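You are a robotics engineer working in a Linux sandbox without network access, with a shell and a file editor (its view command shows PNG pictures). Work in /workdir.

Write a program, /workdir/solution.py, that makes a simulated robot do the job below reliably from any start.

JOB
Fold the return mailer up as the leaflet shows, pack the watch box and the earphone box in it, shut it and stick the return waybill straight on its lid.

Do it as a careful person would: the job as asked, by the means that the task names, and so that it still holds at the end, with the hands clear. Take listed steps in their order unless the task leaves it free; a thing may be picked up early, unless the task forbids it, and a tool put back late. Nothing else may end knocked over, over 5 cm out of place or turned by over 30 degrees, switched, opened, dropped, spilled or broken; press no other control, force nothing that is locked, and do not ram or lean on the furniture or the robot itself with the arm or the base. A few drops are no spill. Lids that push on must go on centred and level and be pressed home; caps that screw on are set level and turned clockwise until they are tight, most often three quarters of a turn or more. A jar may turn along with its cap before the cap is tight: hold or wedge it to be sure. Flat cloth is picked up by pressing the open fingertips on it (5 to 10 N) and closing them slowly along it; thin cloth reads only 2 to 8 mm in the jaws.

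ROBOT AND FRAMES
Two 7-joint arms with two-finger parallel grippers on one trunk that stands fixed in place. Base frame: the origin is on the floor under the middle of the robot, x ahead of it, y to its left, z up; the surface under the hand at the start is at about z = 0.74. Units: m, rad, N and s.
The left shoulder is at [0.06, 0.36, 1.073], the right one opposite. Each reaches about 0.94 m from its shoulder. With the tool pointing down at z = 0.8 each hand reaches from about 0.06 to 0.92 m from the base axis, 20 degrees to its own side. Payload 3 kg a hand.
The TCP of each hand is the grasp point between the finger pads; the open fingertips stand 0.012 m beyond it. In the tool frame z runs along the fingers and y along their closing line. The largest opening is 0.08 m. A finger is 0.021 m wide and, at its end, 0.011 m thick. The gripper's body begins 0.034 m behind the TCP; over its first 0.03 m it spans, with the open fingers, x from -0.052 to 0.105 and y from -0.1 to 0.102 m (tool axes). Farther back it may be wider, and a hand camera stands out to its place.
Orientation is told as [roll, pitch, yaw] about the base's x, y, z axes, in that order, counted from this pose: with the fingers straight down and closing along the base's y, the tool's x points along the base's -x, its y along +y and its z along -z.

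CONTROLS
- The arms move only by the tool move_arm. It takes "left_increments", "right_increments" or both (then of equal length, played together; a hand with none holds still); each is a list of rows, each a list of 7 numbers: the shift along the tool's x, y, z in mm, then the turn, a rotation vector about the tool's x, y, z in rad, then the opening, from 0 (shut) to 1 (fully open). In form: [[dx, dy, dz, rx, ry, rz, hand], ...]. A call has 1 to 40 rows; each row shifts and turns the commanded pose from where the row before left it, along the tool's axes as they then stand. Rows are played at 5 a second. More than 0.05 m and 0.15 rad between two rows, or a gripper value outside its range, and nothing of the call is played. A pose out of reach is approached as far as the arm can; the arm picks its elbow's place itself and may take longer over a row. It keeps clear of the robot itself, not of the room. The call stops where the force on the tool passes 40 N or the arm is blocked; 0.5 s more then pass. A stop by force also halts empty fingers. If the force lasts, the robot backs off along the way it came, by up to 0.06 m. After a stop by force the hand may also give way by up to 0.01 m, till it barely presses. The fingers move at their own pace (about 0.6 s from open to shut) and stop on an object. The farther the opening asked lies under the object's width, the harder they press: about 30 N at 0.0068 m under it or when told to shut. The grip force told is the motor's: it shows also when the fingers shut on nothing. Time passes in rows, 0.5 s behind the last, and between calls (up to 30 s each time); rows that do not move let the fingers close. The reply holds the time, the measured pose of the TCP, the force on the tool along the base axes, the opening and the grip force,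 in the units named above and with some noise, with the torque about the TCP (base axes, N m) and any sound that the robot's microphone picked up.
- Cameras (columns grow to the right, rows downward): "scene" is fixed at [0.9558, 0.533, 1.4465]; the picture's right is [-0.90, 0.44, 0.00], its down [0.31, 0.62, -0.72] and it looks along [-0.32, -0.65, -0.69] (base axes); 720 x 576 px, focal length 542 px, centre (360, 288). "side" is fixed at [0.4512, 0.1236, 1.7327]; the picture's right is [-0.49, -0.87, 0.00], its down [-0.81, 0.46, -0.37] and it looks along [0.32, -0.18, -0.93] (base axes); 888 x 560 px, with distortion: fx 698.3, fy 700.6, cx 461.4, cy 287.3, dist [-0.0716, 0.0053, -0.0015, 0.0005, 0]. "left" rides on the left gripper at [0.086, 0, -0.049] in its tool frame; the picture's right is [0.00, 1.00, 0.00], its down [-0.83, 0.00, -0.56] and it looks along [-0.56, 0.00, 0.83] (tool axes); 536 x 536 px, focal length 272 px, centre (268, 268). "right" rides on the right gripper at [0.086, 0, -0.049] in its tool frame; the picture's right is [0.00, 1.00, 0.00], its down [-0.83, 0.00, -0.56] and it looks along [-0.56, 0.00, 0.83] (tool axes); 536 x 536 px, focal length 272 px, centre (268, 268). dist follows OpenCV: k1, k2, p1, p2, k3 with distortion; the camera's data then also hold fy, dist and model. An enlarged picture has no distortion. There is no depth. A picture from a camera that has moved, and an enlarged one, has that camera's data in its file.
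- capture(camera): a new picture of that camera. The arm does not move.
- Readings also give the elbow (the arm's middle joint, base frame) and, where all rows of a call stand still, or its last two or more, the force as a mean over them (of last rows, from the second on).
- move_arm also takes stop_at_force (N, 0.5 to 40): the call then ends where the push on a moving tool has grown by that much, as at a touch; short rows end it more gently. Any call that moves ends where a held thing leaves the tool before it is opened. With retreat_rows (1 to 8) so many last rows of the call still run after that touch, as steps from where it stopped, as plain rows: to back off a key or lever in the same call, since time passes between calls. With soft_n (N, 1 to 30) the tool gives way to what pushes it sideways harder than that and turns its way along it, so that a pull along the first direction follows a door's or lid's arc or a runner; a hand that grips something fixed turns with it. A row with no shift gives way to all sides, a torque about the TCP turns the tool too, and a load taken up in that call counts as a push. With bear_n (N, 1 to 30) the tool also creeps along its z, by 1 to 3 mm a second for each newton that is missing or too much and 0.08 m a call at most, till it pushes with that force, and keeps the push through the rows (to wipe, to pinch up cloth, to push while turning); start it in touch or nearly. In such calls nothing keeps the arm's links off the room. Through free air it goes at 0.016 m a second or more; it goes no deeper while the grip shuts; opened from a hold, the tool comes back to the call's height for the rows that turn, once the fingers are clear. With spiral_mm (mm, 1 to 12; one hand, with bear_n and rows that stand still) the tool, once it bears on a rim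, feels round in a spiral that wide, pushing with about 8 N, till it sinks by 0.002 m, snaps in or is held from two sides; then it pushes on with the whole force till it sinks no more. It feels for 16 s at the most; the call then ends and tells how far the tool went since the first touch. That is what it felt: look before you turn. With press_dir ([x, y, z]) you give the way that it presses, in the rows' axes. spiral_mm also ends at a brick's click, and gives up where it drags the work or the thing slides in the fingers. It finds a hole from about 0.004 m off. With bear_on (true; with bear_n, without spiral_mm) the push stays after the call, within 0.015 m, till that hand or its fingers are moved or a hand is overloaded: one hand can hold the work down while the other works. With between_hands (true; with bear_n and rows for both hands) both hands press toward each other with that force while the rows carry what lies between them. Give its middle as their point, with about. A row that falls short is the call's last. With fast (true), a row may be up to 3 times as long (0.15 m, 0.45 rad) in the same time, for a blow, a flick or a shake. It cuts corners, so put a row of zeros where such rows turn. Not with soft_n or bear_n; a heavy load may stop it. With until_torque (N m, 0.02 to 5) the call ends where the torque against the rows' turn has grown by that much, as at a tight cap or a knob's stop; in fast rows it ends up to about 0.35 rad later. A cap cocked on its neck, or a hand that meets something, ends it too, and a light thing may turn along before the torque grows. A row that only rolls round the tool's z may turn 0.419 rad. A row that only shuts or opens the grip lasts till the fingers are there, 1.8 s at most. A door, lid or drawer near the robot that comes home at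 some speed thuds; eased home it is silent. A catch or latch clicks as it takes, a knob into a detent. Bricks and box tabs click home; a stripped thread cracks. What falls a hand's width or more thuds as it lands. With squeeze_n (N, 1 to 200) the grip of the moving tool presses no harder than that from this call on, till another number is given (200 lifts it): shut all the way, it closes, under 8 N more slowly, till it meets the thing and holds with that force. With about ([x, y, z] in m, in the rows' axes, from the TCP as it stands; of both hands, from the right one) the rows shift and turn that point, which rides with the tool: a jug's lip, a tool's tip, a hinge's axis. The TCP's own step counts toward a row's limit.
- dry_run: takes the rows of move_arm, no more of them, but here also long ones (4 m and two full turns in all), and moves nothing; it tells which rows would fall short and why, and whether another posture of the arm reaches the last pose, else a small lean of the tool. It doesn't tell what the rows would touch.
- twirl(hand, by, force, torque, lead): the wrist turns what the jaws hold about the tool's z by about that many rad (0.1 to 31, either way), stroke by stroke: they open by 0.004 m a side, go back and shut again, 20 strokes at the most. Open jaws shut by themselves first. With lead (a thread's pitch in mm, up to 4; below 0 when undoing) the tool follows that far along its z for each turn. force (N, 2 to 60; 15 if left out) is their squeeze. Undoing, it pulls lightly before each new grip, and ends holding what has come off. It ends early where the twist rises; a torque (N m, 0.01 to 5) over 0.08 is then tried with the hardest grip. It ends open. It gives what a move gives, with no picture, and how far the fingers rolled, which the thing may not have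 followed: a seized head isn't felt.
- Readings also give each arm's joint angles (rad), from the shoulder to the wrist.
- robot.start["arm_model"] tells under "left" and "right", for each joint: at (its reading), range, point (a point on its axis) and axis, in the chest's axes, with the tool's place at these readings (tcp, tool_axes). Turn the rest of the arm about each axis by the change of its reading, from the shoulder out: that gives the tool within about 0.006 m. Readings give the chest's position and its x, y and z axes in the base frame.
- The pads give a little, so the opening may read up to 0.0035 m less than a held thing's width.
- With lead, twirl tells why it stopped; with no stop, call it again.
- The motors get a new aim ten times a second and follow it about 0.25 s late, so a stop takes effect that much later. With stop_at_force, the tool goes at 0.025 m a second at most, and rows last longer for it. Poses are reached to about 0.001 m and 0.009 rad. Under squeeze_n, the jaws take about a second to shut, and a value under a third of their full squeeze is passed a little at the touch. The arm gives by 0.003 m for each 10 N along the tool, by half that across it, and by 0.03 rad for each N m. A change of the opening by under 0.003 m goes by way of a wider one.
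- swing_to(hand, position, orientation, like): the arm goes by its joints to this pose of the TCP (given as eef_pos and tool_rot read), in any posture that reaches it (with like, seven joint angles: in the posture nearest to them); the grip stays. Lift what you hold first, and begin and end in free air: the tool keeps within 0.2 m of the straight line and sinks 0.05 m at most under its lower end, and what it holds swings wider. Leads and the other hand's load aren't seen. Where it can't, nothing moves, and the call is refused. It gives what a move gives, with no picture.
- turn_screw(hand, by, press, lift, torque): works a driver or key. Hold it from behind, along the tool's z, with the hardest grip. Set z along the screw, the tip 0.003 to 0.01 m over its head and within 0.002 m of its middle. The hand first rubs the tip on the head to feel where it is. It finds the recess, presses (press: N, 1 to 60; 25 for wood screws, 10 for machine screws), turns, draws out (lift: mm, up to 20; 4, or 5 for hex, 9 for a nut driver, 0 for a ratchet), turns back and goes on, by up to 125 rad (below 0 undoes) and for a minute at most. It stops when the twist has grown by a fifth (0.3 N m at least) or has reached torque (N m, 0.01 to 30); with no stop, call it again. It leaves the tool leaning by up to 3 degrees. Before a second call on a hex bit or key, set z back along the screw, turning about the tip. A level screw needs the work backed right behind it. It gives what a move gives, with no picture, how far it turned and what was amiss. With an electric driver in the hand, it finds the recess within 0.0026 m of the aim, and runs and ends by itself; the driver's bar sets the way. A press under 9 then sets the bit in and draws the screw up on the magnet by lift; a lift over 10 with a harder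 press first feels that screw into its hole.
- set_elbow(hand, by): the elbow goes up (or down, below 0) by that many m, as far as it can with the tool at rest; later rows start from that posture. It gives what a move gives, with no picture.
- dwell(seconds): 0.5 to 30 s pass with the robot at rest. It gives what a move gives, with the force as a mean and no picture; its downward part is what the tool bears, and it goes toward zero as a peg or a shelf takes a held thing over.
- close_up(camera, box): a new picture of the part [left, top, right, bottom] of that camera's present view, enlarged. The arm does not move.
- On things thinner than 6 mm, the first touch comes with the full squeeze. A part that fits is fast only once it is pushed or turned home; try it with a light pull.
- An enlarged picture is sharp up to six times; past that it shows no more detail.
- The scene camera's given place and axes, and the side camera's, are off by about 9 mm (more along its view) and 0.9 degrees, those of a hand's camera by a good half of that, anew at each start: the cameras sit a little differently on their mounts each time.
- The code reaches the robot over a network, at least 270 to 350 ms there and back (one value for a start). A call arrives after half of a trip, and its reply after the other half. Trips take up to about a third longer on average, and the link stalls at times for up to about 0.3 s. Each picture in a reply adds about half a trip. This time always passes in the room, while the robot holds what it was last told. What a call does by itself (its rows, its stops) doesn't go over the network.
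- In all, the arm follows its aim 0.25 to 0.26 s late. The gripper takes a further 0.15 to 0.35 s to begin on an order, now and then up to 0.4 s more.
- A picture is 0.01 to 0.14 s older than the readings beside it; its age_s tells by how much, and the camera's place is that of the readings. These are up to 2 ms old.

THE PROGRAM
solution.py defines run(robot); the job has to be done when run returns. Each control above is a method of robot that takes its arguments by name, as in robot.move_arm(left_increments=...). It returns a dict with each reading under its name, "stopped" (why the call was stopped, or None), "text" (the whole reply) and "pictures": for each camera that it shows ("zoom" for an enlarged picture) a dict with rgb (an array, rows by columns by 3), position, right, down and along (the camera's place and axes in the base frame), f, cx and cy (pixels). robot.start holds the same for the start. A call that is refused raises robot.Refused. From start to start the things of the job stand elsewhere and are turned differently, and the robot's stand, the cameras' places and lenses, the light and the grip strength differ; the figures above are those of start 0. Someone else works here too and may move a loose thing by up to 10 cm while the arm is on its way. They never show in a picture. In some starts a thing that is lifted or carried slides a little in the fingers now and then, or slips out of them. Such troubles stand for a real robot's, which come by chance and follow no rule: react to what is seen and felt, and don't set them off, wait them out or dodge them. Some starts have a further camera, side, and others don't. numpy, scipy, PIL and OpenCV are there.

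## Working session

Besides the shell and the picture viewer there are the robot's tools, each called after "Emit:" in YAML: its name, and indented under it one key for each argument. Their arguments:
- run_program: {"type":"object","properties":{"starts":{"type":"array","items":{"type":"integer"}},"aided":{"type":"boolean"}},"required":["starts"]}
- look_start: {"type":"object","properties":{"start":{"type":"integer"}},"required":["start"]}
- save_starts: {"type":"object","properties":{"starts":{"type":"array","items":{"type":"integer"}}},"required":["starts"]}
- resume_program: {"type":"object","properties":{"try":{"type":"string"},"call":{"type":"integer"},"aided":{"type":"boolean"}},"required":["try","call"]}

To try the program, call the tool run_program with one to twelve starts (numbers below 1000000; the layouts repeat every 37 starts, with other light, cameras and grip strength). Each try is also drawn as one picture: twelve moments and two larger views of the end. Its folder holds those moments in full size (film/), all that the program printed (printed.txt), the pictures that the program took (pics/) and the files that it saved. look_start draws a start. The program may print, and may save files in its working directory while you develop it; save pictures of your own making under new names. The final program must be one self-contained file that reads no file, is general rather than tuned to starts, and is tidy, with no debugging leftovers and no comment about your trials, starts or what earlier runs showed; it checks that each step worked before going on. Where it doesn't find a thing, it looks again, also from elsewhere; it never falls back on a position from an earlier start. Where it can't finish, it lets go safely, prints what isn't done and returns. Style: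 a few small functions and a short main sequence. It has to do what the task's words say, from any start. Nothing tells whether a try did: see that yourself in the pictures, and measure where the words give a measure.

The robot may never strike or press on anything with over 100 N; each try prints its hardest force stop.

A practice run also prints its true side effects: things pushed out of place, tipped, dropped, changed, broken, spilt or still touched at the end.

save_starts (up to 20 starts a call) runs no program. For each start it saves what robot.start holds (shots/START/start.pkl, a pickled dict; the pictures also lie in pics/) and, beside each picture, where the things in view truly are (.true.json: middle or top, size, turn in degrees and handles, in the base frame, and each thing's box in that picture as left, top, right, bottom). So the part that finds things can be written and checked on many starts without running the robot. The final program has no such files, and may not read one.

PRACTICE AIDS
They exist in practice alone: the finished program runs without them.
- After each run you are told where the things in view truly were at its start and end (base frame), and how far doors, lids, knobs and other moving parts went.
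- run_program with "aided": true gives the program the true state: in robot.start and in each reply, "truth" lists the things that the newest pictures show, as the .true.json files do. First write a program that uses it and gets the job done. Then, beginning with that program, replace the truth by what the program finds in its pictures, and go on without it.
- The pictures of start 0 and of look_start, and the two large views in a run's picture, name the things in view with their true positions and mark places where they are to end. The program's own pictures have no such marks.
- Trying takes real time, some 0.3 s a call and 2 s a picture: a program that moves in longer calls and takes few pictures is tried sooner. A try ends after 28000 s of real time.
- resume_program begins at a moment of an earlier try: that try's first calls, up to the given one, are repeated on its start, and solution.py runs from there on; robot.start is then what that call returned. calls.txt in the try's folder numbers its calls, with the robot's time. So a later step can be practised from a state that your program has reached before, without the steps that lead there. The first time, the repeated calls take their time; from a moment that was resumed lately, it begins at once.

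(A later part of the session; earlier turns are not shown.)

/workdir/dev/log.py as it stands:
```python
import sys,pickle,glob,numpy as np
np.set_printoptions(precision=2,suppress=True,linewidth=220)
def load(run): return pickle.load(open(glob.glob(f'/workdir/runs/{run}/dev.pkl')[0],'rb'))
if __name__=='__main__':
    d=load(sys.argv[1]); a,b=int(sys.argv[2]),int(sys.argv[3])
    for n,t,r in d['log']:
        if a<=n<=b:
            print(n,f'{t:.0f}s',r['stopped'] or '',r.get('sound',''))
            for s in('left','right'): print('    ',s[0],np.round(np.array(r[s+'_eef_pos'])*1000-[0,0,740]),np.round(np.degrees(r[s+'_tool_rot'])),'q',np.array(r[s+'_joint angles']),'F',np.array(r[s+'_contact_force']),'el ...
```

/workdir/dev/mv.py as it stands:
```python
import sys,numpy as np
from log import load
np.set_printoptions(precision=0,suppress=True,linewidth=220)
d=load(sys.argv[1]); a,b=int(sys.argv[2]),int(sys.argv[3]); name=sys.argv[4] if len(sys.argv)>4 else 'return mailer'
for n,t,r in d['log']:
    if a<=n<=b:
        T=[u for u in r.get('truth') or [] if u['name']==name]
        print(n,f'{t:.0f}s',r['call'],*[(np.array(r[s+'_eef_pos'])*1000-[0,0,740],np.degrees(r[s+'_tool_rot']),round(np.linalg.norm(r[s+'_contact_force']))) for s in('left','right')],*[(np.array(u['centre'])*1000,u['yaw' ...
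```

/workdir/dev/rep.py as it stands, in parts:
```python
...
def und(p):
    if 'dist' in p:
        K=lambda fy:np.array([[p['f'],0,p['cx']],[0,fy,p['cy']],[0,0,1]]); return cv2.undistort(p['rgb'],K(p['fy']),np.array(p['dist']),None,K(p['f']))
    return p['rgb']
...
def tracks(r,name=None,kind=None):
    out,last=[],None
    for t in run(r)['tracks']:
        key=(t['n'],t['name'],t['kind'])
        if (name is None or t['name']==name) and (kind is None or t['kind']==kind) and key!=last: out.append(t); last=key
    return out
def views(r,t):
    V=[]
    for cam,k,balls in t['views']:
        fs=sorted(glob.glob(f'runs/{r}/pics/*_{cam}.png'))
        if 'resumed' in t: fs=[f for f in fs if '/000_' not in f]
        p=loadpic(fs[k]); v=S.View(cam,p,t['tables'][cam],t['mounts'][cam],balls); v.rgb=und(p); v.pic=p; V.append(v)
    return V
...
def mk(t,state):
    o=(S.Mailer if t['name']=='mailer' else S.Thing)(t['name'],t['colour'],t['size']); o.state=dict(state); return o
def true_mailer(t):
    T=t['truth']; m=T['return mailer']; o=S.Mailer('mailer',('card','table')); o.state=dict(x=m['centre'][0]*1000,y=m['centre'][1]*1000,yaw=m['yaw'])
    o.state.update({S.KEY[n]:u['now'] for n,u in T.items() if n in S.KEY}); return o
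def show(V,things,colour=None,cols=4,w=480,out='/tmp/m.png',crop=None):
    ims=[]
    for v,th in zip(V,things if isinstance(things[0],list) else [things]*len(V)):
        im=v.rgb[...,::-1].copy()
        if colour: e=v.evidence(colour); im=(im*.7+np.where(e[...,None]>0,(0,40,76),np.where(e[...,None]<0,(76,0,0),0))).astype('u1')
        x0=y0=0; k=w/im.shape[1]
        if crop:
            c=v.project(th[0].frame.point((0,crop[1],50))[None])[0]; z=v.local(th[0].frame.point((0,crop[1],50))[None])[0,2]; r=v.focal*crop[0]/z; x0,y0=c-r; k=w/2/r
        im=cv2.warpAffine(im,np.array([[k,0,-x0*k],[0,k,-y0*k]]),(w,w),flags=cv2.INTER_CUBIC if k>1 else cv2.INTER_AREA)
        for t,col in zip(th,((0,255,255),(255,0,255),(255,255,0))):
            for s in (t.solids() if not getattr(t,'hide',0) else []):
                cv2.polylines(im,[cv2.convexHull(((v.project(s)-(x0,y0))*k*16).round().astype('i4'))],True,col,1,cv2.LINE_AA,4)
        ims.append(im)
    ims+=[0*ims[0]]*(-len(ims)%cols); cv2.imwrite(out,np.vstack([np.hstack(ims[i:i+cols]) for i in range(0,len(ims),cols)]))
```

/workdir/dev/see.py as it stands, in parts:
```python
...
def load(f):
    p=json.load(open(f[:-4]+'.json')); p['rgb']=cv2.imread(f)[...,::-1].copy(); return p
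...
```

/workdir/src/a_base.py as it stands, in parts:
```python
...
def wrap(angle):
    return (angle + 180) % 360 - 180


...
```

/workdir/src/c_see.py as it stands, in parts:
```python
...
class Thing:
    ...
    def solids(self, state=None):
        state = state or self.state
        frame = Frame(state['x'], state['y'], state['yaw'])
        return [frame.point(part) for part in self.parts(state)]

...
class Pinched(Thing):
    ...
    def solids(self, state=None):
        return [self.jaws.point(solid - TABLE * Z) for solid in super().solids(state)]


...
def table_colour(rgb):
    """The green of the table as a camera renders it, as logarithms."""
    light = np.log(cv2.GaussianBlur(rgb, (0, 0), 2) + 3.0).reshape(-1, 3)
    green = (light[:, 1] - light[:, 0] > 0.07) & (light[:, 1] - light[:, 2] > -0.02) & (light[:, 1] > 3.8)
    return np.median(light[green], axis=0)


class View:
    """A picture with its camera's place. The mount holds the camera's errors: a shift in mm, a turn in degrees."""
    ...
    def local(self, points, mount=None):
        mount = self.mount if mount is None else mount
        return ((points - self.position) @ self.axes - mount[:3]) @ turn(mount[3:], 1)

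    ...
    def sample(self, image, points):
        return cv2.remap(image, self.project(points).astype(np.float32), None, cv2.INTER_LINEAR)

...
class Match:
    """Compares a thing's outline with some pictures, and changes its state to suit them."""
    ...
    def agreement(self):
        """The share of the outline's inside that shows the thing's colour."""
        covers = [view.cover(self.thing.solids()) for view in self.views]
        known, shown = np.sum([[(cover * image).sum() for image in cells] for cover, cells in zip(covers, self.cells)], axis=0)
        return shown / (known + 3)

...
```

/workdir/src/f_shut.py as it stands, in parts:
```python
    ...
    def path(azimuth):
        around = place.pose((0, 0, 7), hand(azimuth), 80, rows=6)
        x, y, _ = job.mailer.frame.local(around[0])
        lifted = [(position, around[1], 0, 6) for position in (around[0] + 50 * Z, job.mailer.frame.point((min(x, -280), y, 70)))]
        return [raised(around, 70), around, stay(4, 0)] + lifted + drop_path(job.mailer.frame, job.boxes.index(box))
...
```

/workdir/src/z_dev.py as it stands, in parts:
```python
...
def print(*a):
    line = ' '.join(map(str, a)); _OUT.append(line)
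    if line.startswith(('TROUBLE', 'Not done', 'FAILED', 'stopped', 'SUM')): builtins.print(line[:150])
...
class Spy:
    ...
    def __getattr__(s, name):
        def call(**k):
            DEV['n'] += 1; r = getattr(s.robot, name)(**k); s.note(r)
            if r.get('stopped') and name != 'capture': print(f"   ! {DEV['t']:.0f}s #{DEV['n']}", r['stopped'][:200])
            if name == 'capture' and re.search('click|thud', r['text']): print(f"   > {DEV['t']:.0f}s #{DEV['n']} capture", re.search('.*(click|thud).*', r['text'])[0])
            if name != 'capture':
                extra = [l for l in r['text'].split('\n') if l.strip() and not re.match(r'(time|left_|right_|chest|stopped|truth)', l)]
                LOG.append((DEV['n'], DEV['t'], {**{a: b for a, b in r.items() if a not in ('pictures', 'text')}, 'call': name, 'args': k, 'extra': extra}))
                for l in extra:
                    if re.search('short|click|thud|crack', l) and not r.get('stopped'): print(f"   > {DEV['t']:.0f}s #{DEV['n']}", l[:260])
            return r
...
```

```bash
cd /workdir; python3 dev/log.py 067_start2 20 33; python3 dev/log.py 067_start11 20 26; cat runs/067_start2/printed.txt | tail -5; grep -n "" runs/067_start2/calls.txt | sed -n 20,34p | cut -c1-200
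```

```text
24 60s  
     l [588. 148.  16.] [-5.  0. 28.] q [ 0.62  0.63 -0.2   2.13  0.5   0.36  0.48] F [-1.2  0.1  0.1] elbow [0.27 0.23 1.28]
     r [ 359. -102.   16.] [ 5.  0. 28.] q [-0.87  1.26  1.19  2.55 -1.67  1.03  1.14] F [-0.6 -0.4  0. ] elbow [ 0.32 -0.55  1.14]
25 70s stopped in row 29 (right hand): the arm was blocked (arm near the robot's body); the commanded pose is now the measured one 
     l [484. 144.  57.] [-5. -0. 35.] q [ 0.82  0.37 -0.27  2.48  0.55  0.25  0.65] F [ 0.3 -0.1  0.1] elbow [0.2  0.24 1.34]
     r [ 266. -142.   57.] [ 5. -0. 35.] q [-0.18  0.14  0.8   3.   -0.4   0.04  0.41] F [-0.8 -0.2  0.7] elbow [ 0.17 -0.32  1.38]
26 73s  
     l [480. 200. 156.] [-5. -0. 35.] q [ 0.89  0.01 -0.53  2.62  0.12  0.45  0.86] F [ 0.3 -0.6 -0.6] elbow [0.14 0.33 1.39]
     r [ 266. -142.   57.] [ 5. -0. 35.] q [-0.18  0.14  0.8   3.   -0.4   0.04  0.41] F [ 1.1  0.7 -1.2] elbow [ 0.17 -0.32  1.38]
28 75s  
     l [480. 198. 258.] [-5. -0. 35.] q [ 0.83 -0.25 -0.48  2.54 -0.1   0.75  1.04] F [ 0.  -0.5 -0.1] elbow [0.08 0.39 1.4 ]
     r [ 267. -142.   57.] [ 5. -0. 35.] q [-0.18  0.14  0.8   3.   -0.4   0.04  0.41] F [-0.2 -0.7 -0.9] elbow [ 0.17 -0.32  1.38]
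29 80s  
     l [520. 343. 270.] [ -0. -12. -90.] q [ 0.2  -0.18 -0.22  2.44  0.22  0.9  -1.73] F [ 0.4 -0.3  0.4] elbow [0.09 0.38 1.4 ]
     r [ 266. -142.   57.] [ 5. -0. 35.] q [-0.18  0.14  0.8   3.   -0.4   0.04  0.41] F [-0.2  0.2  0.1] elbow [ 0.17 -0.32  1.38]
30 81s  
     l [520. 343. 270.] [ -0. -12. -90.] q [ 0.2  -0.18 -0.22  2.44  0.22  0.9  -1.73] F [ 0.6  0.8 -0.1] elbow [0.09 0.38 1.4 ]
     r [ 266. -142.   57.] [ 5. -0. 35.] q [-0.18  0.14  0.8   3.   -0.4   0.04  0.41] F [ 0.5  0.2 -0.2] elbow [ 0.17 -0.32  1.38]
24 61s stopped in row 3 (right hand): the force on the tool passed its limit at 40 N (the readings are from after the stop); the commanded pose is now the measured one 
     l [333.  42.  48.] [ -5.   0. -32.] q [-0.35  0.62  0.96  2.56 -1.12  0.45  1.04] F [ 1.5 -0.6 -1.5] elbow [0.29 0.37 1.3 ]
     r [ 566. -234.   49.] [  4.  -0. -32.] q [-0.65  0.66  0.78  2.27 -0.92  0.5   1.41] F [ 0.5 -1.2 -0.7] elbow [ 0.29 -0.46  1.29]
25 64s  
     l [337.  99. 147.] [ -5.  -0. -32.] q [-1.13  0.57  1.69  2.74 -0.85  0.66  0.74] F [ 0.6  0.4 -0.3] elbow [0.2  0.47 1.34]
     r [ 565. -234.   49.] [  5.  -0. -32.] q [-0.65  0.67  0.78  2.27 -0.92  0.49  1.41] F [-2.4 -0.9  2.8] elbow [ 0.29 -0.46  1.28]
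26 68s  
     l [337.  99. 147.] [ -5.   0. -32.] q [-1.13  0.57  1.68  2.74 -0.84  0.66  0.74] F [-0.5 -0.9  0.5] elbow [0.2  0.47 1.34]
     r [ 562. -290.  148.] [  5.  -0. -32.] q [-1.08  0.45  1.16  2.38 -0.62  0.61  1.1 ] F [0.1 0.3 0.8] elbow [ 0.21 -0.47  1.34]
TROUBLE 70s #25 stopped in row 29 (right hand): the arm was blocked (arm near the robot's body); the commanded pose is now the measured one ['raise_fr
TROUBLE 81s #30 the arms cannot make this move ['raise_front_wall:898', 'bring_to_edge:888', 'find_way:773', 'find:712', 'park:702', 'go:357', 'leap:3
TROUBLE 81s #31 the arms cannot make this move ['raise_front_wall:898', 'bring_to_edge:888', 'find_way:773', 'find:712', 'park:702', 'go:357', 'leap:3
TROUBLE 81s #32 the arms cannot make this move ['raise_front_wall:898', 'bring_to_edge:888', 'find_way:773', 'find:712', 'park:702', 'go:357', 'leap:3
Not done: raising the front wall, creasing the back wall, raising the back wall, folding the left ears, raising the left wall, locking the left wall, 
20:20 54.7 s capture
21:21 55.2 s capture
22:22 55.7 s capture
23:23 56.2 s capture
24:24 60.5 s move_arm
25:25 69.8 s move_arm
26:26 73.0 s move_arm
27:27 75.4 s move_arm
28:28 80.3 s swing_to
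29:29 81.3 s move_arm
```

View /workdir/runs/067_start2/film.png

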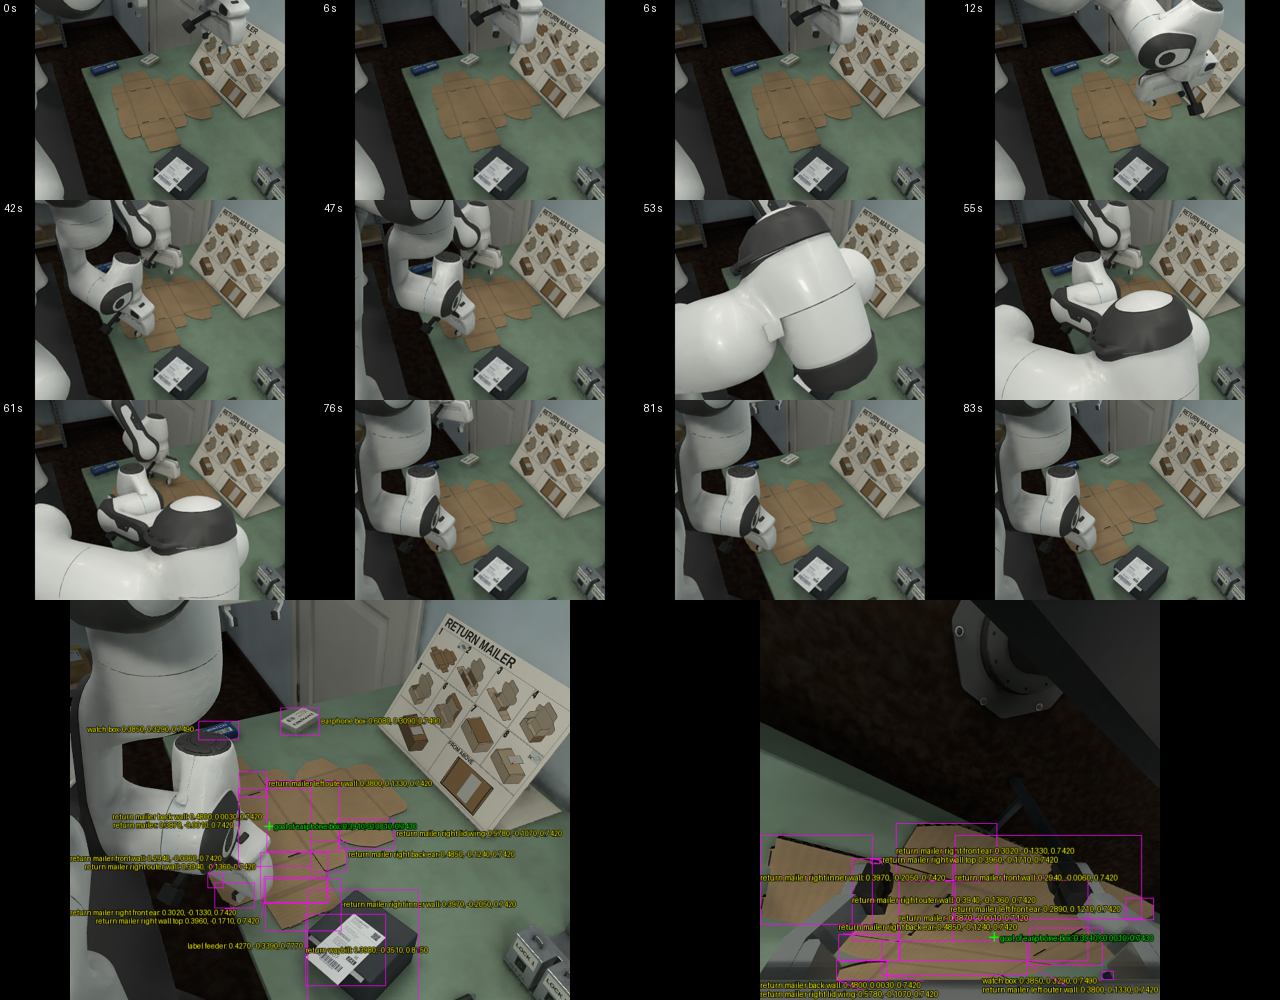

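```bash
cd /workdir; python3 dev/mv.py 067_start35 60 104 'watch box' | cut -c1-250; grep -h "see mailer.*ear=" runs/067_start*/dev.txt | grep -v "outer\|top" | cut -c1-120; grep -l "earphone box NOT FOUND" runs/067_start*/dev.txt; grep -l "\-11.9" runs/067_start*/dev.txt;  grep -l "\-10.2" runs/067_start*/dev.txt; ls runs/067_start35/film
```

```text
60 164s swing_to (array([567., 183., 270.]), array([  0., -12., -90.]), 1) (array([ 567., -457.,  270.]), array([ -0., -12.,  90.]), 1) (array([509., 173., 749.]), 71.0)
65 175s swing_to (array([567., 183., 270.]), array([  0., -12., -90.]), 1) (array([ 567., -457.,  270.]), array([ -0., -12.,  90.]), 0) (array([509., 173., 749.]), 71.0)
66 177s swing_to (array([568., 183., 270.]), array([  0., -12., -90.]), 1) (array([ 567., -457.,  270.]), array([ -0., -12.,  90.]), 1) (array([509., 173., 749.]), 71.0)
67 179s swing_to (array([567., 182., 270.]), array([  0., -12., -90.]), 1) (array([ 567., -457.,  270.]), array([ -0., -12.,  90.]), 1) (array([509., 173., 749.]), 71.0)
68 180s swing_to (array([567., 183., 270.]), array([  0., -12., -90.]), 1) (array([ 567., -457.,  270.]), array([ -0., -12.,  90.]), 1) (array([509., 173., 749.]), 71.0)
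69 181s swing_to (array([567., 182., 270.]), array([  0., -12., -90.]), 1) (array([ 567., -457.,  270.]), array([ -0., -12.,  90.]), 1) (array([509., 173., 749.]), 71.0)
70 183s swing_to (array([567., 182., 270.]), array([ -0., -12., -90.]), 1) (array([ 567., -457.,  270.]), array([ -0., -12.,  90.]), 0) (array([509., 173., 749.]), 71.0)
71 186s move_arm (array([390., -49.,  80.]), array([ 29., -10., -98.]), 1) (array([ 567., -457.,  270.]), array([ -0., -12.,  90.]), 1) (array([509., 173., 749.]), 71.0)
72 188s swing_to (array([390., -50.,  80.]), array([ 28., -10., -98.]), 1) (array([ 567., -457.,  270.]), array([ -0., -12.,  90.]), 1) (array([509., 173., 749.]), 71.0)
77 198s move_arm (array([471., -52.,  52.]), array([  1., -12., -92.]), 1) (array([ 567., -457.,  270.]), array([ -0., -12.,  90.]), 1) (array([509., 173., 749.]), 71.0)
78 200s move_arm (array([455., -48.,  53.]), array([ 10., -12., -92.]), 1) (array([ 567., -457.,  270.]), array([ -0., -12.,  90.]), 1) (array([509., 173., 749.]), 71.0)
79 204s move_arm (array([455., -48.,  52.]), array([ 10., -12., -92.]), 2) (array([ 624., -223.,   55.]), array([ -15.,  -22., -180.]), 1) (array([509., 173., 749.]), 71.0)
84 211s move_arm (array([455., -48.,  52.]), array([ 10., -12., -92.]), 2) (array([ 624., -223.,   18.]), array([-15., -22., 180.]), 18) (array([509., 173., 749.]), 71.0)
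85 217s move_arm (array([517., -49., 148.]), array([ -9., -13., -87.]), 8) (array([ 625., -223.,   18.]), array([-15., -22., 180.]), 18) (array([509., 173., 749.]), 71.0)
86 220s move_arm (array([516., -48., 148.]), array([ -9., -13., -87.]), 0) (array([ 623., -222.,  215.]), array([-15., -22., 180.]), 0) (array([509., 173., 749.]), 71.0)
87 234s move_arm (array([461., -48.,  50.]), array([  3., -12., -90.]), 1) (array([ 623., -222.,  215.]), array([ -15.,  -22., -180.]), 0) (array([510., 174., 749.]), 71.0)
88 235s move_arm (array([456., -48.,  52.]), array([ 10., -12., -92.]), 0) (array([ 623., -222.,  215.]), array([ -15.,  -22., -180.]), 1) (array([510., 174., 749.]), 71.0)
89 239s move_arm (array([456., -48.,  52.]), array([ 10., -12., -92.]), 1) (array([ 565., -448.,  271.]), array([ -0., -12.,  90.]), 1) (array([510., 174., 749.]), 71.0)
94 250s move_arm (array([463.,  22.,  52.]), array([  1., -12., -90.]), 1) (array([ 565., -448.,  270.]), array([ -0., -12.,  90.]), 1) (array([507., 270., 570.]), -88.0)
95 253s move_arm (array([418.,  22., 112.]), array([  1., -12., -90.]), 1) (array([ 565., -448.,  270.]), array([ -0., -12.,  90.]), 1) (array([506., 259.,   9.]), -163.0)
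96 256s move_arm (array([566., 259., 270.]), array([  0., -12., -90.]), 1) (array([ 565., -378.,  270.]), array([ -0., -12.,  90.]), 1) (array([506., 259.,   9.]), -163.0)
97 260s swing_to (array([565., 260., 270.]), array([  0., -12., -90.]), 1) (array([ 565., -378.,  270.]), array([ -0., -12.,  90.]), 1) (array([506., 259.,   9.]), -163.0)
102 268s move_arm (array([528., 143.,  53.]), array([ -0., -12., -90.]), 1) (array([829., -96., 220.]), array([ -0., -22.,  -0.]), 1) (array([506., 259.,   9.]), -163.0)
103 270s swing_to (array([528., 142.,  54.]), array([ -0., -12., -90.]), 1) (array([828., -96., 220.]), array([ -0., -22.,  -0.]), 1) (array([506., 259.,   9.]), -163.0)
104 271s swing_to (array([528., 143.,  54.]), array([ -0., -12., -90.]), 1) (array([828., -96., 220.]), array([ -0., -22.,  -0.]), 1) (array([506., 259.,   9.]), -163.0)
  423s see mailer  err [-0.   0.6 -0.1] Lbear=80/75 Lfear=80/88 cpu 2.7
  652s see mailer  err [-0.4  0.1  0.1] Rfear=80/88 Rbear=80/69 cpu 2.3
  399s see mailer  err [ 0.  -0.9  0.2] Lbear=78/73 Lfear=80/89 cpu 2.7
  834s see mailer  err [-1.7  0.4  0.5] Rbear=80/70 Rfear=80/90 cpu 1.7
  464s see mailer  err [-0.4 -0.4 -0.3] Lbear=70/70 Lfear=80/89 cpu 3.2
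  859s see mailer  err [-0.7  0.   0.3] Rbear=80/83 Rfear=80/87 cpu 1.6
  424s see mailer  err [ 1.3 -0.6  0.2] Lbear=80/75 Lfear=80/87 cpu 3.1
  473s see mailer  err [ 1.  -0.2  0.5] Lbear=78/73 Lfear=80/80 cpu 2.8
  763s see mailer  err [0.2 0.7 0. ] Rfear=80/88 Rbear=80/72 cpu 2.5
  435s see mailer  err [ 0.8 -0.3 -0.1] Lbear=79/76 Lfear=80/88 cpu 2.3
  640s see mailer  err [ 1.4  0.  -0.4] Rfear=80/86 Rbear=80/72 cpu 2.2
  441s see mailer  err [0.8 0.2 0.2] Lfear=80/88 Lbear=79/72 cpu 2.8
  684s see mailer  err [ 1.3  0.2 -0.2] Rfear=80/87 Rbear=80/83 cpu 1.9
  427s see mailer  err [ 0.2 -1.   0.3] Lbear=70/72 Lfear=80/89 cpu 2.7
  724s see mailer  err [ 0.2 -0.4 -0.2] Rfear=80/87 Rbear=81/83 cpu 2.1
  454s see mailer  err [-0.1 -1.3  0.6] Lfear=81/88 Lbear=70/71 cpu 2.9
  815s see mailer  err [ 0.2 -0.  -0. ] Rbear=80/70 Rfear=80/87 cpu 2.3
  445s see mailer  err [-0.8  0.3 -0.2] Lfear=81/88 Lbear=70/67 cpu 2.7
  691s see mailer  err [ 0.   0.6 -0.2] Rfear=80/88 Rbear=80/72 cpu 2.2
runs/067_start23/dev.txt
runs/067_start26/dev.txt
runs/067_start9/dev.txt
runs/067_start14/dev.txt
00_0s.png
01_56s.png
02_141s.png
03_204s.png
04_340s.png
05_464s.png
06_593s.png
07_684s.png
08_856s.png
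09_907s.png
10_991s.png
11_1031s.png
```

```bash
cd /workdir; cat dev/d.py; python3 - <<'E'
import pickle,numpy as np
L=pickle.load(open('dev/layouts.pkl','rb'))
print(type(L), list(L.items())[0] if isinstance(L,dict) else L[0])
E
```

```text
import sys; sys.path.insert(0,'/workdir/dev')
from dry import *
S.Eyes.share=lambda *a:0
def one(n): return dry(n,first=int(sys.argv[1]),last=int(sys.argv[2]),verbose=int(sys.argv[3]))
from multiprocessing import Pool
for r in Pool(2).imap(one,[int(a) for a in sys.argv[4:]] or range(37)): print(r,flush=True)
<class 'dict'> (0, {'es': [np.float64(485.5), np.float64(486.5), np.float64(477.5), np.float64(485.5)], 'label': (744.0, -408.0, -79.0), 'mailer': (680.0, -90.0, 127.0), 'watch': (600.0, 166.0, 156.0), 'ear': (859.0, 243.0, -158.0)})
```

```bash
cd /workdir; cat dev/dry.py dev/lab.py; python3 - <<'E'
import pickle,numpy as np
L=pickle.load(open('dev/layouts.pkl','rb'))
for k,v in L.items(): print(k, round(np.median(v['es'])), *[(n,tuple(int(x) for x in v[n])) for n in ('mailer','watch','ear','label')])
E
ls shots | head -50
```

```text
# whole job against the fake robot with perfect eyes
import sys,os,io,contextlib; sys.path.insert(0,'/workdir/dev'); os.chdir('/workdir')
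from lab import *
D=pickle.load(open('/workdir/dev/layouts.pkl','rb'))
def put(t,p): t.state.update(x=float(p[0]),y=float(p[1]),yaw=float(p[2]))
def track(eyes,thing,folds=()): thing.state.update(folds); return True
S.Eyes.track=track; S.Eyes.moved=lambda e,t:False; S.Eyes.look=lambda e:[]; S.Eyes.__init__=lambda e,b:e.__dict__.update(views=[],mounts={},tables={})
S.LAB=S.DEV_HELD=lambda *a:0; S.packed=lambda *a,**k:False; S.stuck=lambda j:True
class M_:
    def __init__(s,*a): pass
    def fit(s,*a): pass
    def agreement(s): return 1
S.Match=M_; _locked=S.locked
def locked(job,side): job.bot.clicks=1; return _locked(job,side)
S.locked=locked
def boxdist(t,P,h):
    L=t.frame.local(P[:,:3]); b=np.c_[abs(L[:,:2])-np.array(t.size[:2])/2,L[:,2]-h]
    return np.linalg.norm(b.clip(0),axis=1)+b.max(1).clip(None,0)-P[:,3]
BALL0=BALL+['corner']*4
def dry(n,d=None,first=0,last=99,verbose=0,prep=None):
    d=d or D[n]; R=Fake(n,verbose); job=S.Job(R); job.edge=round((d['es'][3]-35)/50)*50+35
    for t,k in zip([job.mailer,job.waybill]+job.boxes,('mailer','label','ear','watch')): put(t,d[k])
    F=Thing('feeder',0,(120,118,75)); F.put(job.waybill.frame.moved((0,32,0))); out=[]; hits={}; places=[]
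    mv=R.move_arm
    def move_arm(**k):
        n0=len(R.log); r=mv(**k); return r
    step=[0]; _b=S.Arm.balls
    def check(name):
        for poses,wh in R.log:
            pass
    S.park(job,VANTAGES[1]); S.park(job); prep and prep(job)
    R.hook=[]
    def move(paths,*a,**k):
        mv0(paths,*a,**k)
        if 'draw_nearer' in where() and 'approach' not in where():
            b=min(job.boxes,key=lambda b:np.linalg.norm(b.frame.origin-paths[-1][2][0])); d=paths[-1][-1][0]-paths[-1][2][0]; b.state['x']+=d[0]; b.state['y']+=d[1]; places.append(f'drag{d[:2].round()}')
    mv0=job.bot.move; job.bot.move=move
    fw=S.find_way
    def find_way(job,*a):
        w=fw(job,*a); P=np.vstack([p.point(job.mailer.outline()) for p in w[1:]])
        g=[t.distance(P) for t in [F]+[b for b in job.boxes if not b.state.get('z')]]
        places.append(f'({w[-1].x:.0f},{w[-1].y:.0f})'+(str(np.round(g).astype(int).tolist()) if min(g)<4 else '')); return w
    S.find_way=find_way
    for i,(name,action,chk) in enumerate(S.steps(job)):
        if i<max(first,1) or i>last: continue
        R.balls=[]
        try:
            action(job)
            if 'packing' in name: b=job.boxes['watch' in name]; b.put(job.mailer.frame); b.state['z']=3; S.find(job,job.mailer)
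            elif chk: chk(job)
        except Trouble as e: out.append(f'{name}: {e} {where(e)} {LASTR[0]}'); break
        P=np.vstack(R.balls); h=[]; BALL=BALL0
        if 'waybill' not in name and (x:=boxdist(F,P,75)).min()<8: h.append(f'feeder {x.min():.0f} {BALL[x.argmin()%len(BALL)]}')
        for b in job.boxes:
            if not b.state.get('z') and (x:=boxdist(b,P,19)).min()<2: h.append(f'{b.name} {x.min():.0f} {BALL[x.argmin()%len(BALL)]} {P[x.argmin()].round()}')
        x=(job.edge+485+(P[:,2]-740).clip(0)*.35-P[:,0])*.94-P[:,3]
        if x.min()<8: h.append(f'leaflet {x.min():.0f} {BALL[x.argmin()%len(BALL)]}')
        if h: out.append(f'{name}: '+', '.join(h))
    S.find_way=fw
    return f'{n} E{job.edge} {R.t:.0f}s {np.round(R.worst,2).tolist()} {R.wat if R.worst[0]<.06 else ''} {R.wcl if R.worst[1]<18 else ''} '+' '.join(p for i,p in enumerate(places) if i==0 or p!=places[i-1])+''.join('\n     '+o for o in out)
if __name__=='__main__':
    from multiprocessing import Pool
    ns=[int(a) for a in sys.argv[1:]] or range(37)
    for r in Pool(2).imap(dry,ns): print(r,flush=True)
import sys; sys.path.insert(0,'/workdir/dev')
from fake import *
from solution import *
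from builtins import print
import glob
def truth(n):
    T={}
    for f in glob.glob(f'/workdir/shots/{n}/pics/*.true.json'):
        for t in json.load(open(f))['things']: T[t['name']]=t
    return T
if __name__=='__main__':
  zs=set()
  for n in range(37):
    T=truth(n); zs.add((T['return mailer']['centre'][2],T.get('return waybill',{'centre':[0,0,0]})['centre'][2]))
  print(zs); print(truth(17)['return waybill'])
  for n in (17,0,1,7,9,14,16,20,21,27,34,31):
    t=truth(n)['return waybill']; F=Frame(t['centre'][0]*1000,t['centre'][1]*1000,t['yaw']); out=[]
    for e in (35,45,55,65):
      for az in (0,180):
        R=Fake(n,False); b=S.Bot(R); A=hand(az,0,(90-e)*(1 if az==0 else -1))
        w=F.pose((0,-37,75),A,30)
        assert (F.axes.T@w[1])[1,2]>0
        try:
            park(b,RIGHT); b.go({RIGHT:[raised(w,40),w,raised(w,100)]},150); ease=b.rehearse({RIGHT:b.samples(RIGHT,[w,raised(w,100)])})[1]; out.append(f'{ease:.1f}')
        except Trouble: out.append(' - ')
    print(n,F.origin.round(),F.yaw,out)
0 486 ('mailer', (680, -90, 127)) ('watch', (600, 166, 156)) ('ear', (859, 243, -158)) ('label', (744, -408, -79))
1 384 ('mailer', (477, 107, -94)) ('watch', (553, 363, 151)) ('ear', (801, 320, -166)) ('label', (514, -309, -57))
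2 392 ('mailer', (473, 23, -97)) ('watch', (385, 329, 9)) ('ear', (608, 309, -155)) ('label', (398, -351, -68))
3 382 ('mailer', (565, 59, -114)) ('watch', (533, 363, 18)) ('ear', (752, 315, 99)) ('label', (629, -260, -113))
4 384 ('mailer', (499, 21, -70)) ('watch', (459, 367, -58)) ('ear', (705, 338, 96)) ('label', (476, -280, -89))
5 370 ('mailer', (462, -39, -56)) ('watch', (392, 245, 0)) ('ear', (608, 276, -66)) ('label', (412, -412, -96))
6 382 ('mailer', (508, -125, -117)) ('watch', (621, 160, -16)) ('ear', (773, 1, 39)) ('label', (509, -471, -108))
7 413 ('mailer', (508, -102, -126)) ('watch', (426, 156, -12)) ('ear', (737, 133, -135)) ('label', (432, -480, -123))
8 478 ('mailer', (493, -69, -84)) ('watch', (542, 225, 176)) ('ear', (746, 151, -129)) ('label', (499, -422, -123))
9 437 ('mailer', (570, -94, -114)) ('watch', (533, 163, 2)) ('ear', (805, 52, 159)) ('label', (674, -464, -53))
10 462 ('mailer', (539, -48, -109)) ('watch', (529, 264, 16)) ('ear', (706, 189, -89)) ('label', (458, -390, -70))
11 368 ('mailer', (449, -95, -87)) ('watch', (397, 199, -148)) ('ear', (679, 141, -178)) ('label', (482, -415, -69))
12 334 ('mailer', (497, 3, -125)) ('watch', (404, 278, 76)) ('ear', (697, 276, 123)) ('label', (504, -332, -82))
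13 442 ('mailer', (466, -21, -108)) ('watch', (486, 256, -174)) ('ear', (708, 173, -6)) ('label', (444, -402, -58))
14 335 ('mailer', (467, -160, -78)) ('watch', (510, 178, 9)) ('ear', (661, 112, -177)) ('label', (600, -396, -108))
15 463 ('mailer', (480, 16, -106)) ('watch', (405, 319, -52)) ('ear', (705, 181, 102)) ('label', (607, -296, -107))
16 384 ('mailer', (551, -19, -69)) ('watch', (432, 280, -87)) ('ear', (663, 326, -19)) ('label', (483, -330, -97))
17 452 ('mailer', (496, -49, -85)) ('watch', (570, 255, -16)) ('ear', (752, 164, -120)) ('label', (515, -358, -88))
18 384 ('mailer', (496, -78, -78)) ('watch', (576, 244, -14)) ('ear', (766, 207, -161)) ('label', (681, -351, -96))
19 434 ('mailer', (583, -59, -79)) ('watch', (546, 245, -171)) ('ear', (714, 194, 11)) ('label', (627, -372, -126))
20 425 ('mailer', (484, 57, -98)) ('watch', (465, 345, 0)) ('ear', (648, 263, -157)) ('label', (408, -291, -75))
21 482 ('mailer', (557, 44, -90)) ('watch', (499, 354, 91)) ('ear', (827, 243, -148)) ('label', (709, -242, -80))
22 432 ('mailer', (570, 57, -88)) ('watch', (580, 360, -90)) ('ear', (729, 338, 105)) ('label', (628, -320, -75))
23 445 ('mailer', (517, -110, -79)) ('watch', (453, 195, 3)) ('ear', (598, 172, 109)) ('label', (644, -446, -69))
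24 431 ('mailer', (577, 38, -70)) ('watch', (590, 356, 2)) ('ear', (733, 341, -106)) ('label', (579, -307, -71))
25 454 ('mailer', (468, -38, -116)) ('watch', (502, 283, -7)) ('ear', (681, 139, -157)) ('label', (624, -382, -80))
26 382 ('mailer', (500, -155, -108)) ('watch', (720, 77, 139)) ('ear', (466, 127, 113)) ('label', (548, -521, -77))
27 448 ('mailer', (437, -61, -91)) ('watch', (523, 268, 73)) ('ear', (721, 178, -1)) ('label', (441, -419, -56))
28 445 ('mailer', (474, 11, -96)) ('watch', (450, 300, 34)) ('ear', (764, 292, -32)) ('label', (534, -350, -92))
29 434 ('mailer', (532, -60, -93)) ('watch', (548, 223, 19)) ('ear', (749, 187, 8)) ('label', (644, -450, -70))
30 332 ('mailer', (452, -113, -69)) ('watch', (490, 206, 11)) ('ear', (669, 168, -124)) ('label', (599, -420, -66))
31 384 ('mailer', (525, -177, -60)) ('watch', (497, 168, 172)) ('ear', (758, 137, 50)) ('label', (539, -493, -99))
32 436 ('mailer', (431, -61, -110)) ('watch', (681, 118, 169)) ('ear', (645, 223, 8)) ('label', (502, -434, -74))
33 467 ('mailer', (506, 8, -109)) ('watch', (530, 298, -14)) ('ear', (684, 279, 142)) ('label', (580, -299, -75))
34 381 ('mailer', (414, -26, -120)) ('watch', (412, 250, 174)) ('ear', (700, 208, -99)) ('label', (403, -361, -100))
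35 433 ('mailer', (608, -71, -123)) ('watch', (520, 157, 90)) ('ear', (750, 181, 14)) ('label', (726, -466, -113))
36 444 ('mailer', (475, -79, -95)) ('watch', (448, 201, 17)) ('ear', (770, 131, -93)) ('label', (485, -436, -104))
0
1
10
11
12
13
14
15
16
17
18
19
2
20
21
22
23
24
25
26
27
28
29
3
30
31
32
33
34
35
36
4
5
6
7
8
9
```

```bash
cd /workdir; cat > dev/top.py <<'E'
import sys; sys.path.insert(0,'/workdir/dev')
from rep import *
D=pickle.load(open('dev/layouts.pkl','rb')); ims=[]
for n in map(int,sys.argv[1:]):
    st=pickle.load(open(f'shots/{n}/start.pkl','rb')); xs=np.arange(1100,200,-3.); ys=np.arange(700,-800,-3.)
    G=np.stack(np.broadcast_arrays(xs[:,None],ys[None],740.),-1); acc=np.zeros(G.shape,np.float32); w=np.zeros(G.shape[:2],np.float32)
    for cam,p in st['pictures'].items():
        v=S.View(cam,p,S.table_colour(p['rgb']),np.zeros(6),np.zeros((0,4))); k=v.sample(np.ones(v.shape,np.float32),G)*(1+20*v.sample((v.masks['table']|v.masks['card']).astype('f4'),G))
        acc+=v.sample(und(p).astype('f4'),G)*k[...,None]; w+=k
    im=(acc/(w[...,None]+1e-6)).astype('u1')[...,::-1].copy()
    for y in range(-600,700,100): cv2.line(im,(int((700-y)/3),0),(int((700-y)/3),12),(0,255,255)); cv2.putText(im,str(y//100),(int((700-y)/3)-4,24),0,.35,(0,255,255))
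    cv2.putText(im,str(n),(5,290),0,.6,(255,255,255)); ims.append(im)
cv2.imwrite('/tmp/m.png',np.vstack([np.hstack(ims[i:i+3]) for i in range(0,len(ims),3)]))
E
python3 dev/top.py 35 0 9 7 26 31 6 21 2
```

```text
(no output)
```

View /tmp/m.png

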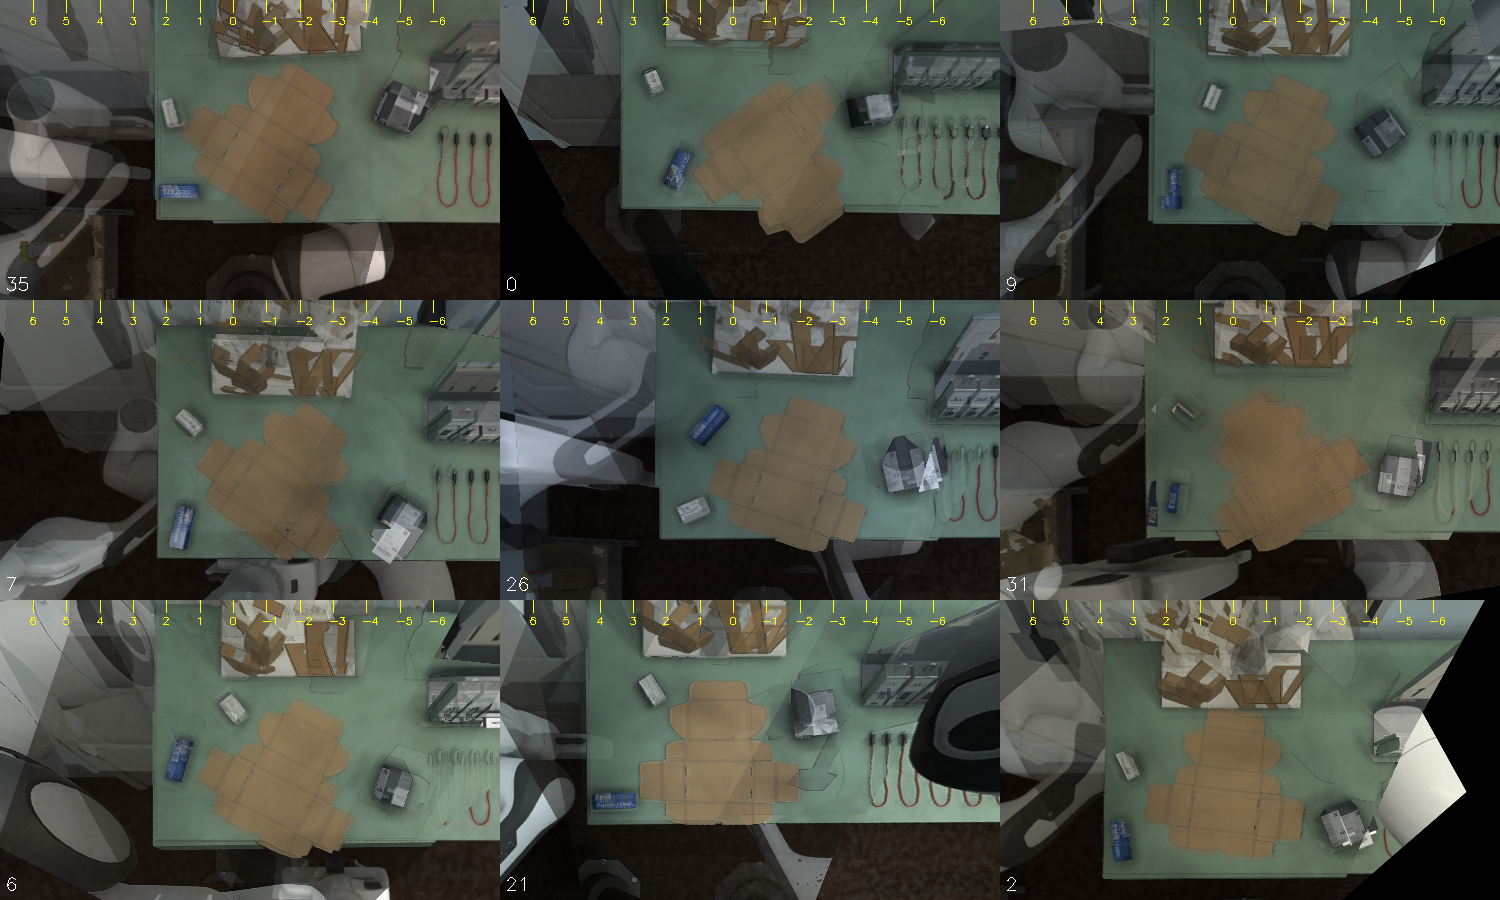

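```bash
cd /workdir; cat > /tmp/v.py <<'E'
import sys; sys.path.insert(0,'/workdir/dev')
from rep import *
for r in sys.argv[1:]:
  for t in tracks(r):
    if t['kind'] in('track','moved') and t['name']!='mailer':
        T=t['truth'].get({'waybill':'return waybill'}.get(t['name'],t['name']))
        a=t['after']; e=np.array([a['x']-T['centre'][0]*1000,a['y']-T['centre'][1]*1000,(a['yaw']-T['yaw']+90)%180-90])
        if (t['kind']=='track' and (not t['ok'] or abs(e).max()>4)) or (t['kind']=='moved' and t['ok']): print(r,t['n'],t['name'],t['kind'],t['ok'],e.round(1),'age',round(t['t']-T['t']))
    if t['name']=='mailer' and t['kind']=='track':
        T=t['truth']['return mailer']; a=t['after']; e=np.array([a['x']-T['centre'][0]*1000,a['y']-T['centre'][1]*1000,wrap(a['yaw']-T['yaw'])])
        if abs(e).max()>3.5 or not t['ok']: print(r,t['n'],'mailer',t['ok'],e.round(1))
E
python3 /tmp/v.py $(ls runs | grep ^067)
```

```text
067_start0 10 mailer True [-4.8  3.7 -0.4]
067_start0 244 mailer True [-0.4  3.7  0.1]
067_start0 254 mailer True [-0.4  3.9 -0. ]
067_start14 30 earphone box track True [ 0.6 -4.9 -0. ] age 0
067_start14 44 earphone box track True [ 0.7 -5.2  2.7] age 0
067_start14 276 earphone box track True [ 0.8 -4.6  0.3] age 0
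067_start14 346 earphone box track True [ -2.1 -10.2  -0.4] age 0
067_start14 346 waybill track True [ 0.8 -4.5  1.6] age 0
067_start2 10 mailer True [-7.1  3.9 -0.4]
067_start20 10 mailer True [-4.5 -1.5  0.5]
067_start20 107 waybill track True [-132.7  -17.5  -12.1] age 0
067_start23 10 mailer True [ 7.8 -2.6  0.4]
067_start23 10 earphone box track False [-2. -1. -4.] age 0
067_start23 10 earphone box track False [0. 0. 0.] age 0
067_start23 38 earphone box track False [0. 0. 0.] age 0
067_start23 65 earphone box track False [0. 0. 0.] age 0
067_start23 79 earphone box track False [0. 0. 0.] age 0
067_start23 141 earphone box track True [ 275.9 -436.8   88.1] age 0
067_start23 273 earphone box track True [ 266.7 -441.1   77.1] age 0
067_start23 356 earphone box track True [ 264.  -441.9   78.3] age 0
067_start23 364 earphone box track True [ 268.7 -439.8   81.1] age 0
067_start23 372 earphone box moved True [0. 0. 0.] age 0
067_start23 378 mailer True [-4.5  0.5  0.4]
067_start26 10 mailer True [ 1.4 -5.2 -0.4]
067_start26 89 earphone box track False [-0.1 -1.7  0.2] age 0
067_start35 10 mailer True [ 4.2 -0.7  0.6]
067_start35 122 watch box track False [  5.1 -82.8  54.7] age 0
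067_start35 216 watch box track True [ 8.3 29.3 -8.8] age 0
067_start35 297 watch box track False [0. 0. 0.] age 0
067_start35 330 watch box track True [ 8.2 31.9  2.3] age 0
067_start35 330 watch box track True [ 8.2 31.9  2.3] age 0
067_start35 336 watch box moved True [0. 0. 0.] age 0
067_start35 344 watch box track True [ 8.6 30.3  0.8] age 0
067_start35 344 watch box track True [ 8.6 30.3  0.8] age 0
067_start35 351 watch box moved True [0. 0. 0.] age 0
067_start35 358 watch box track True [ 7.5 30.8  1.7] age 0
067_start35 358 watch box track True [ 7.5 30.8  1.7] age 0
067_start35 363 watch box moved True [0. 0. 0.] age 0
067_start35 371 watch box track True [ 8.  31.   1.7] age 0
067_start35 371 watch box track True [ 8.  31.   1.7] age 0
067_start35 378 watch box moved True [0. 0. 0.] age 0
067_start5 10 mailer True [0.9 4.9 0.2]
067_start7 10 mailer True [-6.1 -2.  -0.2]
067_start7 558 mailer True [ 6.2 -0.1 -1.9]
067_start9 10 mailer True [-1.2  5.1 -1.1]
067_start9 292 mailer True [-0.3  5.3 -0.3]
067_start9 292 mailer True [-0.5  5.5 -0.3]
067_start9 507 mailer True [-11.9   2.9   1.3]
067_start9 523 mailer True [-11.3   2.3   1.3]
```

```bash
cd /workdir; cat > /tmp/s2.py <<'E'
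import sys; sys.path.insert(0,'/workdir/dev')
from rep import *
rows=[]
for spec in sys.argv[1:]:
    r,n,name=spec.split(':'); r='067_start'+r if r.isdigit() else r
    t=[t for t in tracks(r,name) if t['n']==int(n)][0]; V=views(r,t); m=mk(t,t['after'])
    if name=='mailer': T=true_mailer(t)
    else:
        u=t['truth'][{'waybill':'return waybill'}.get(name,name)]; T=mk(t,{**t['after'],'x':u['centre'][0]*1000,'y':u['centre'][1]*1000,'yaw':u['yaw']})
    show(V,[T,m],m.colour,cols=4,w=380,crop=(200 if name=='mailer' else 130,0)); rows.append(cv2.imread('/tmp/m.png'))
    print(spec,[v.camera for v in V],[round(S.Match([v],T).agreement(),2) for v in V if v.local(np.vstack(T.solids()))[:,2].min()>20])
cv2.imwrite('/tmp/m.png',np.vstack(rows))
E
python3 /tmp/s2.py '23:10:earphone box' '26:89:earphone box' '14:346:earphone box' '20:107:waybill'
```

```text
23:10:earphone box ['scene', 'right', 'left', 'side'] [np.float32(0.56), np.float32(0.61), np.float32(0.01), np.float32(0.86)]
26:89:earphone box ['scene', 'right', 'left', 'side'] [np.float32(0.0), np.float32(0.3), np.float32(0.0)]
14:346:earphone box ['scene', 'right', 'left', 'side'] [np.float32(0.54), np.float32(0.69), np.float32(0.0), np.float32(0.0)]
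20:107:waybill ['scene', 'right', 'left', 'side'] [np.float32(0.89), np.float32(0.0), np.float32(0.82)]
```

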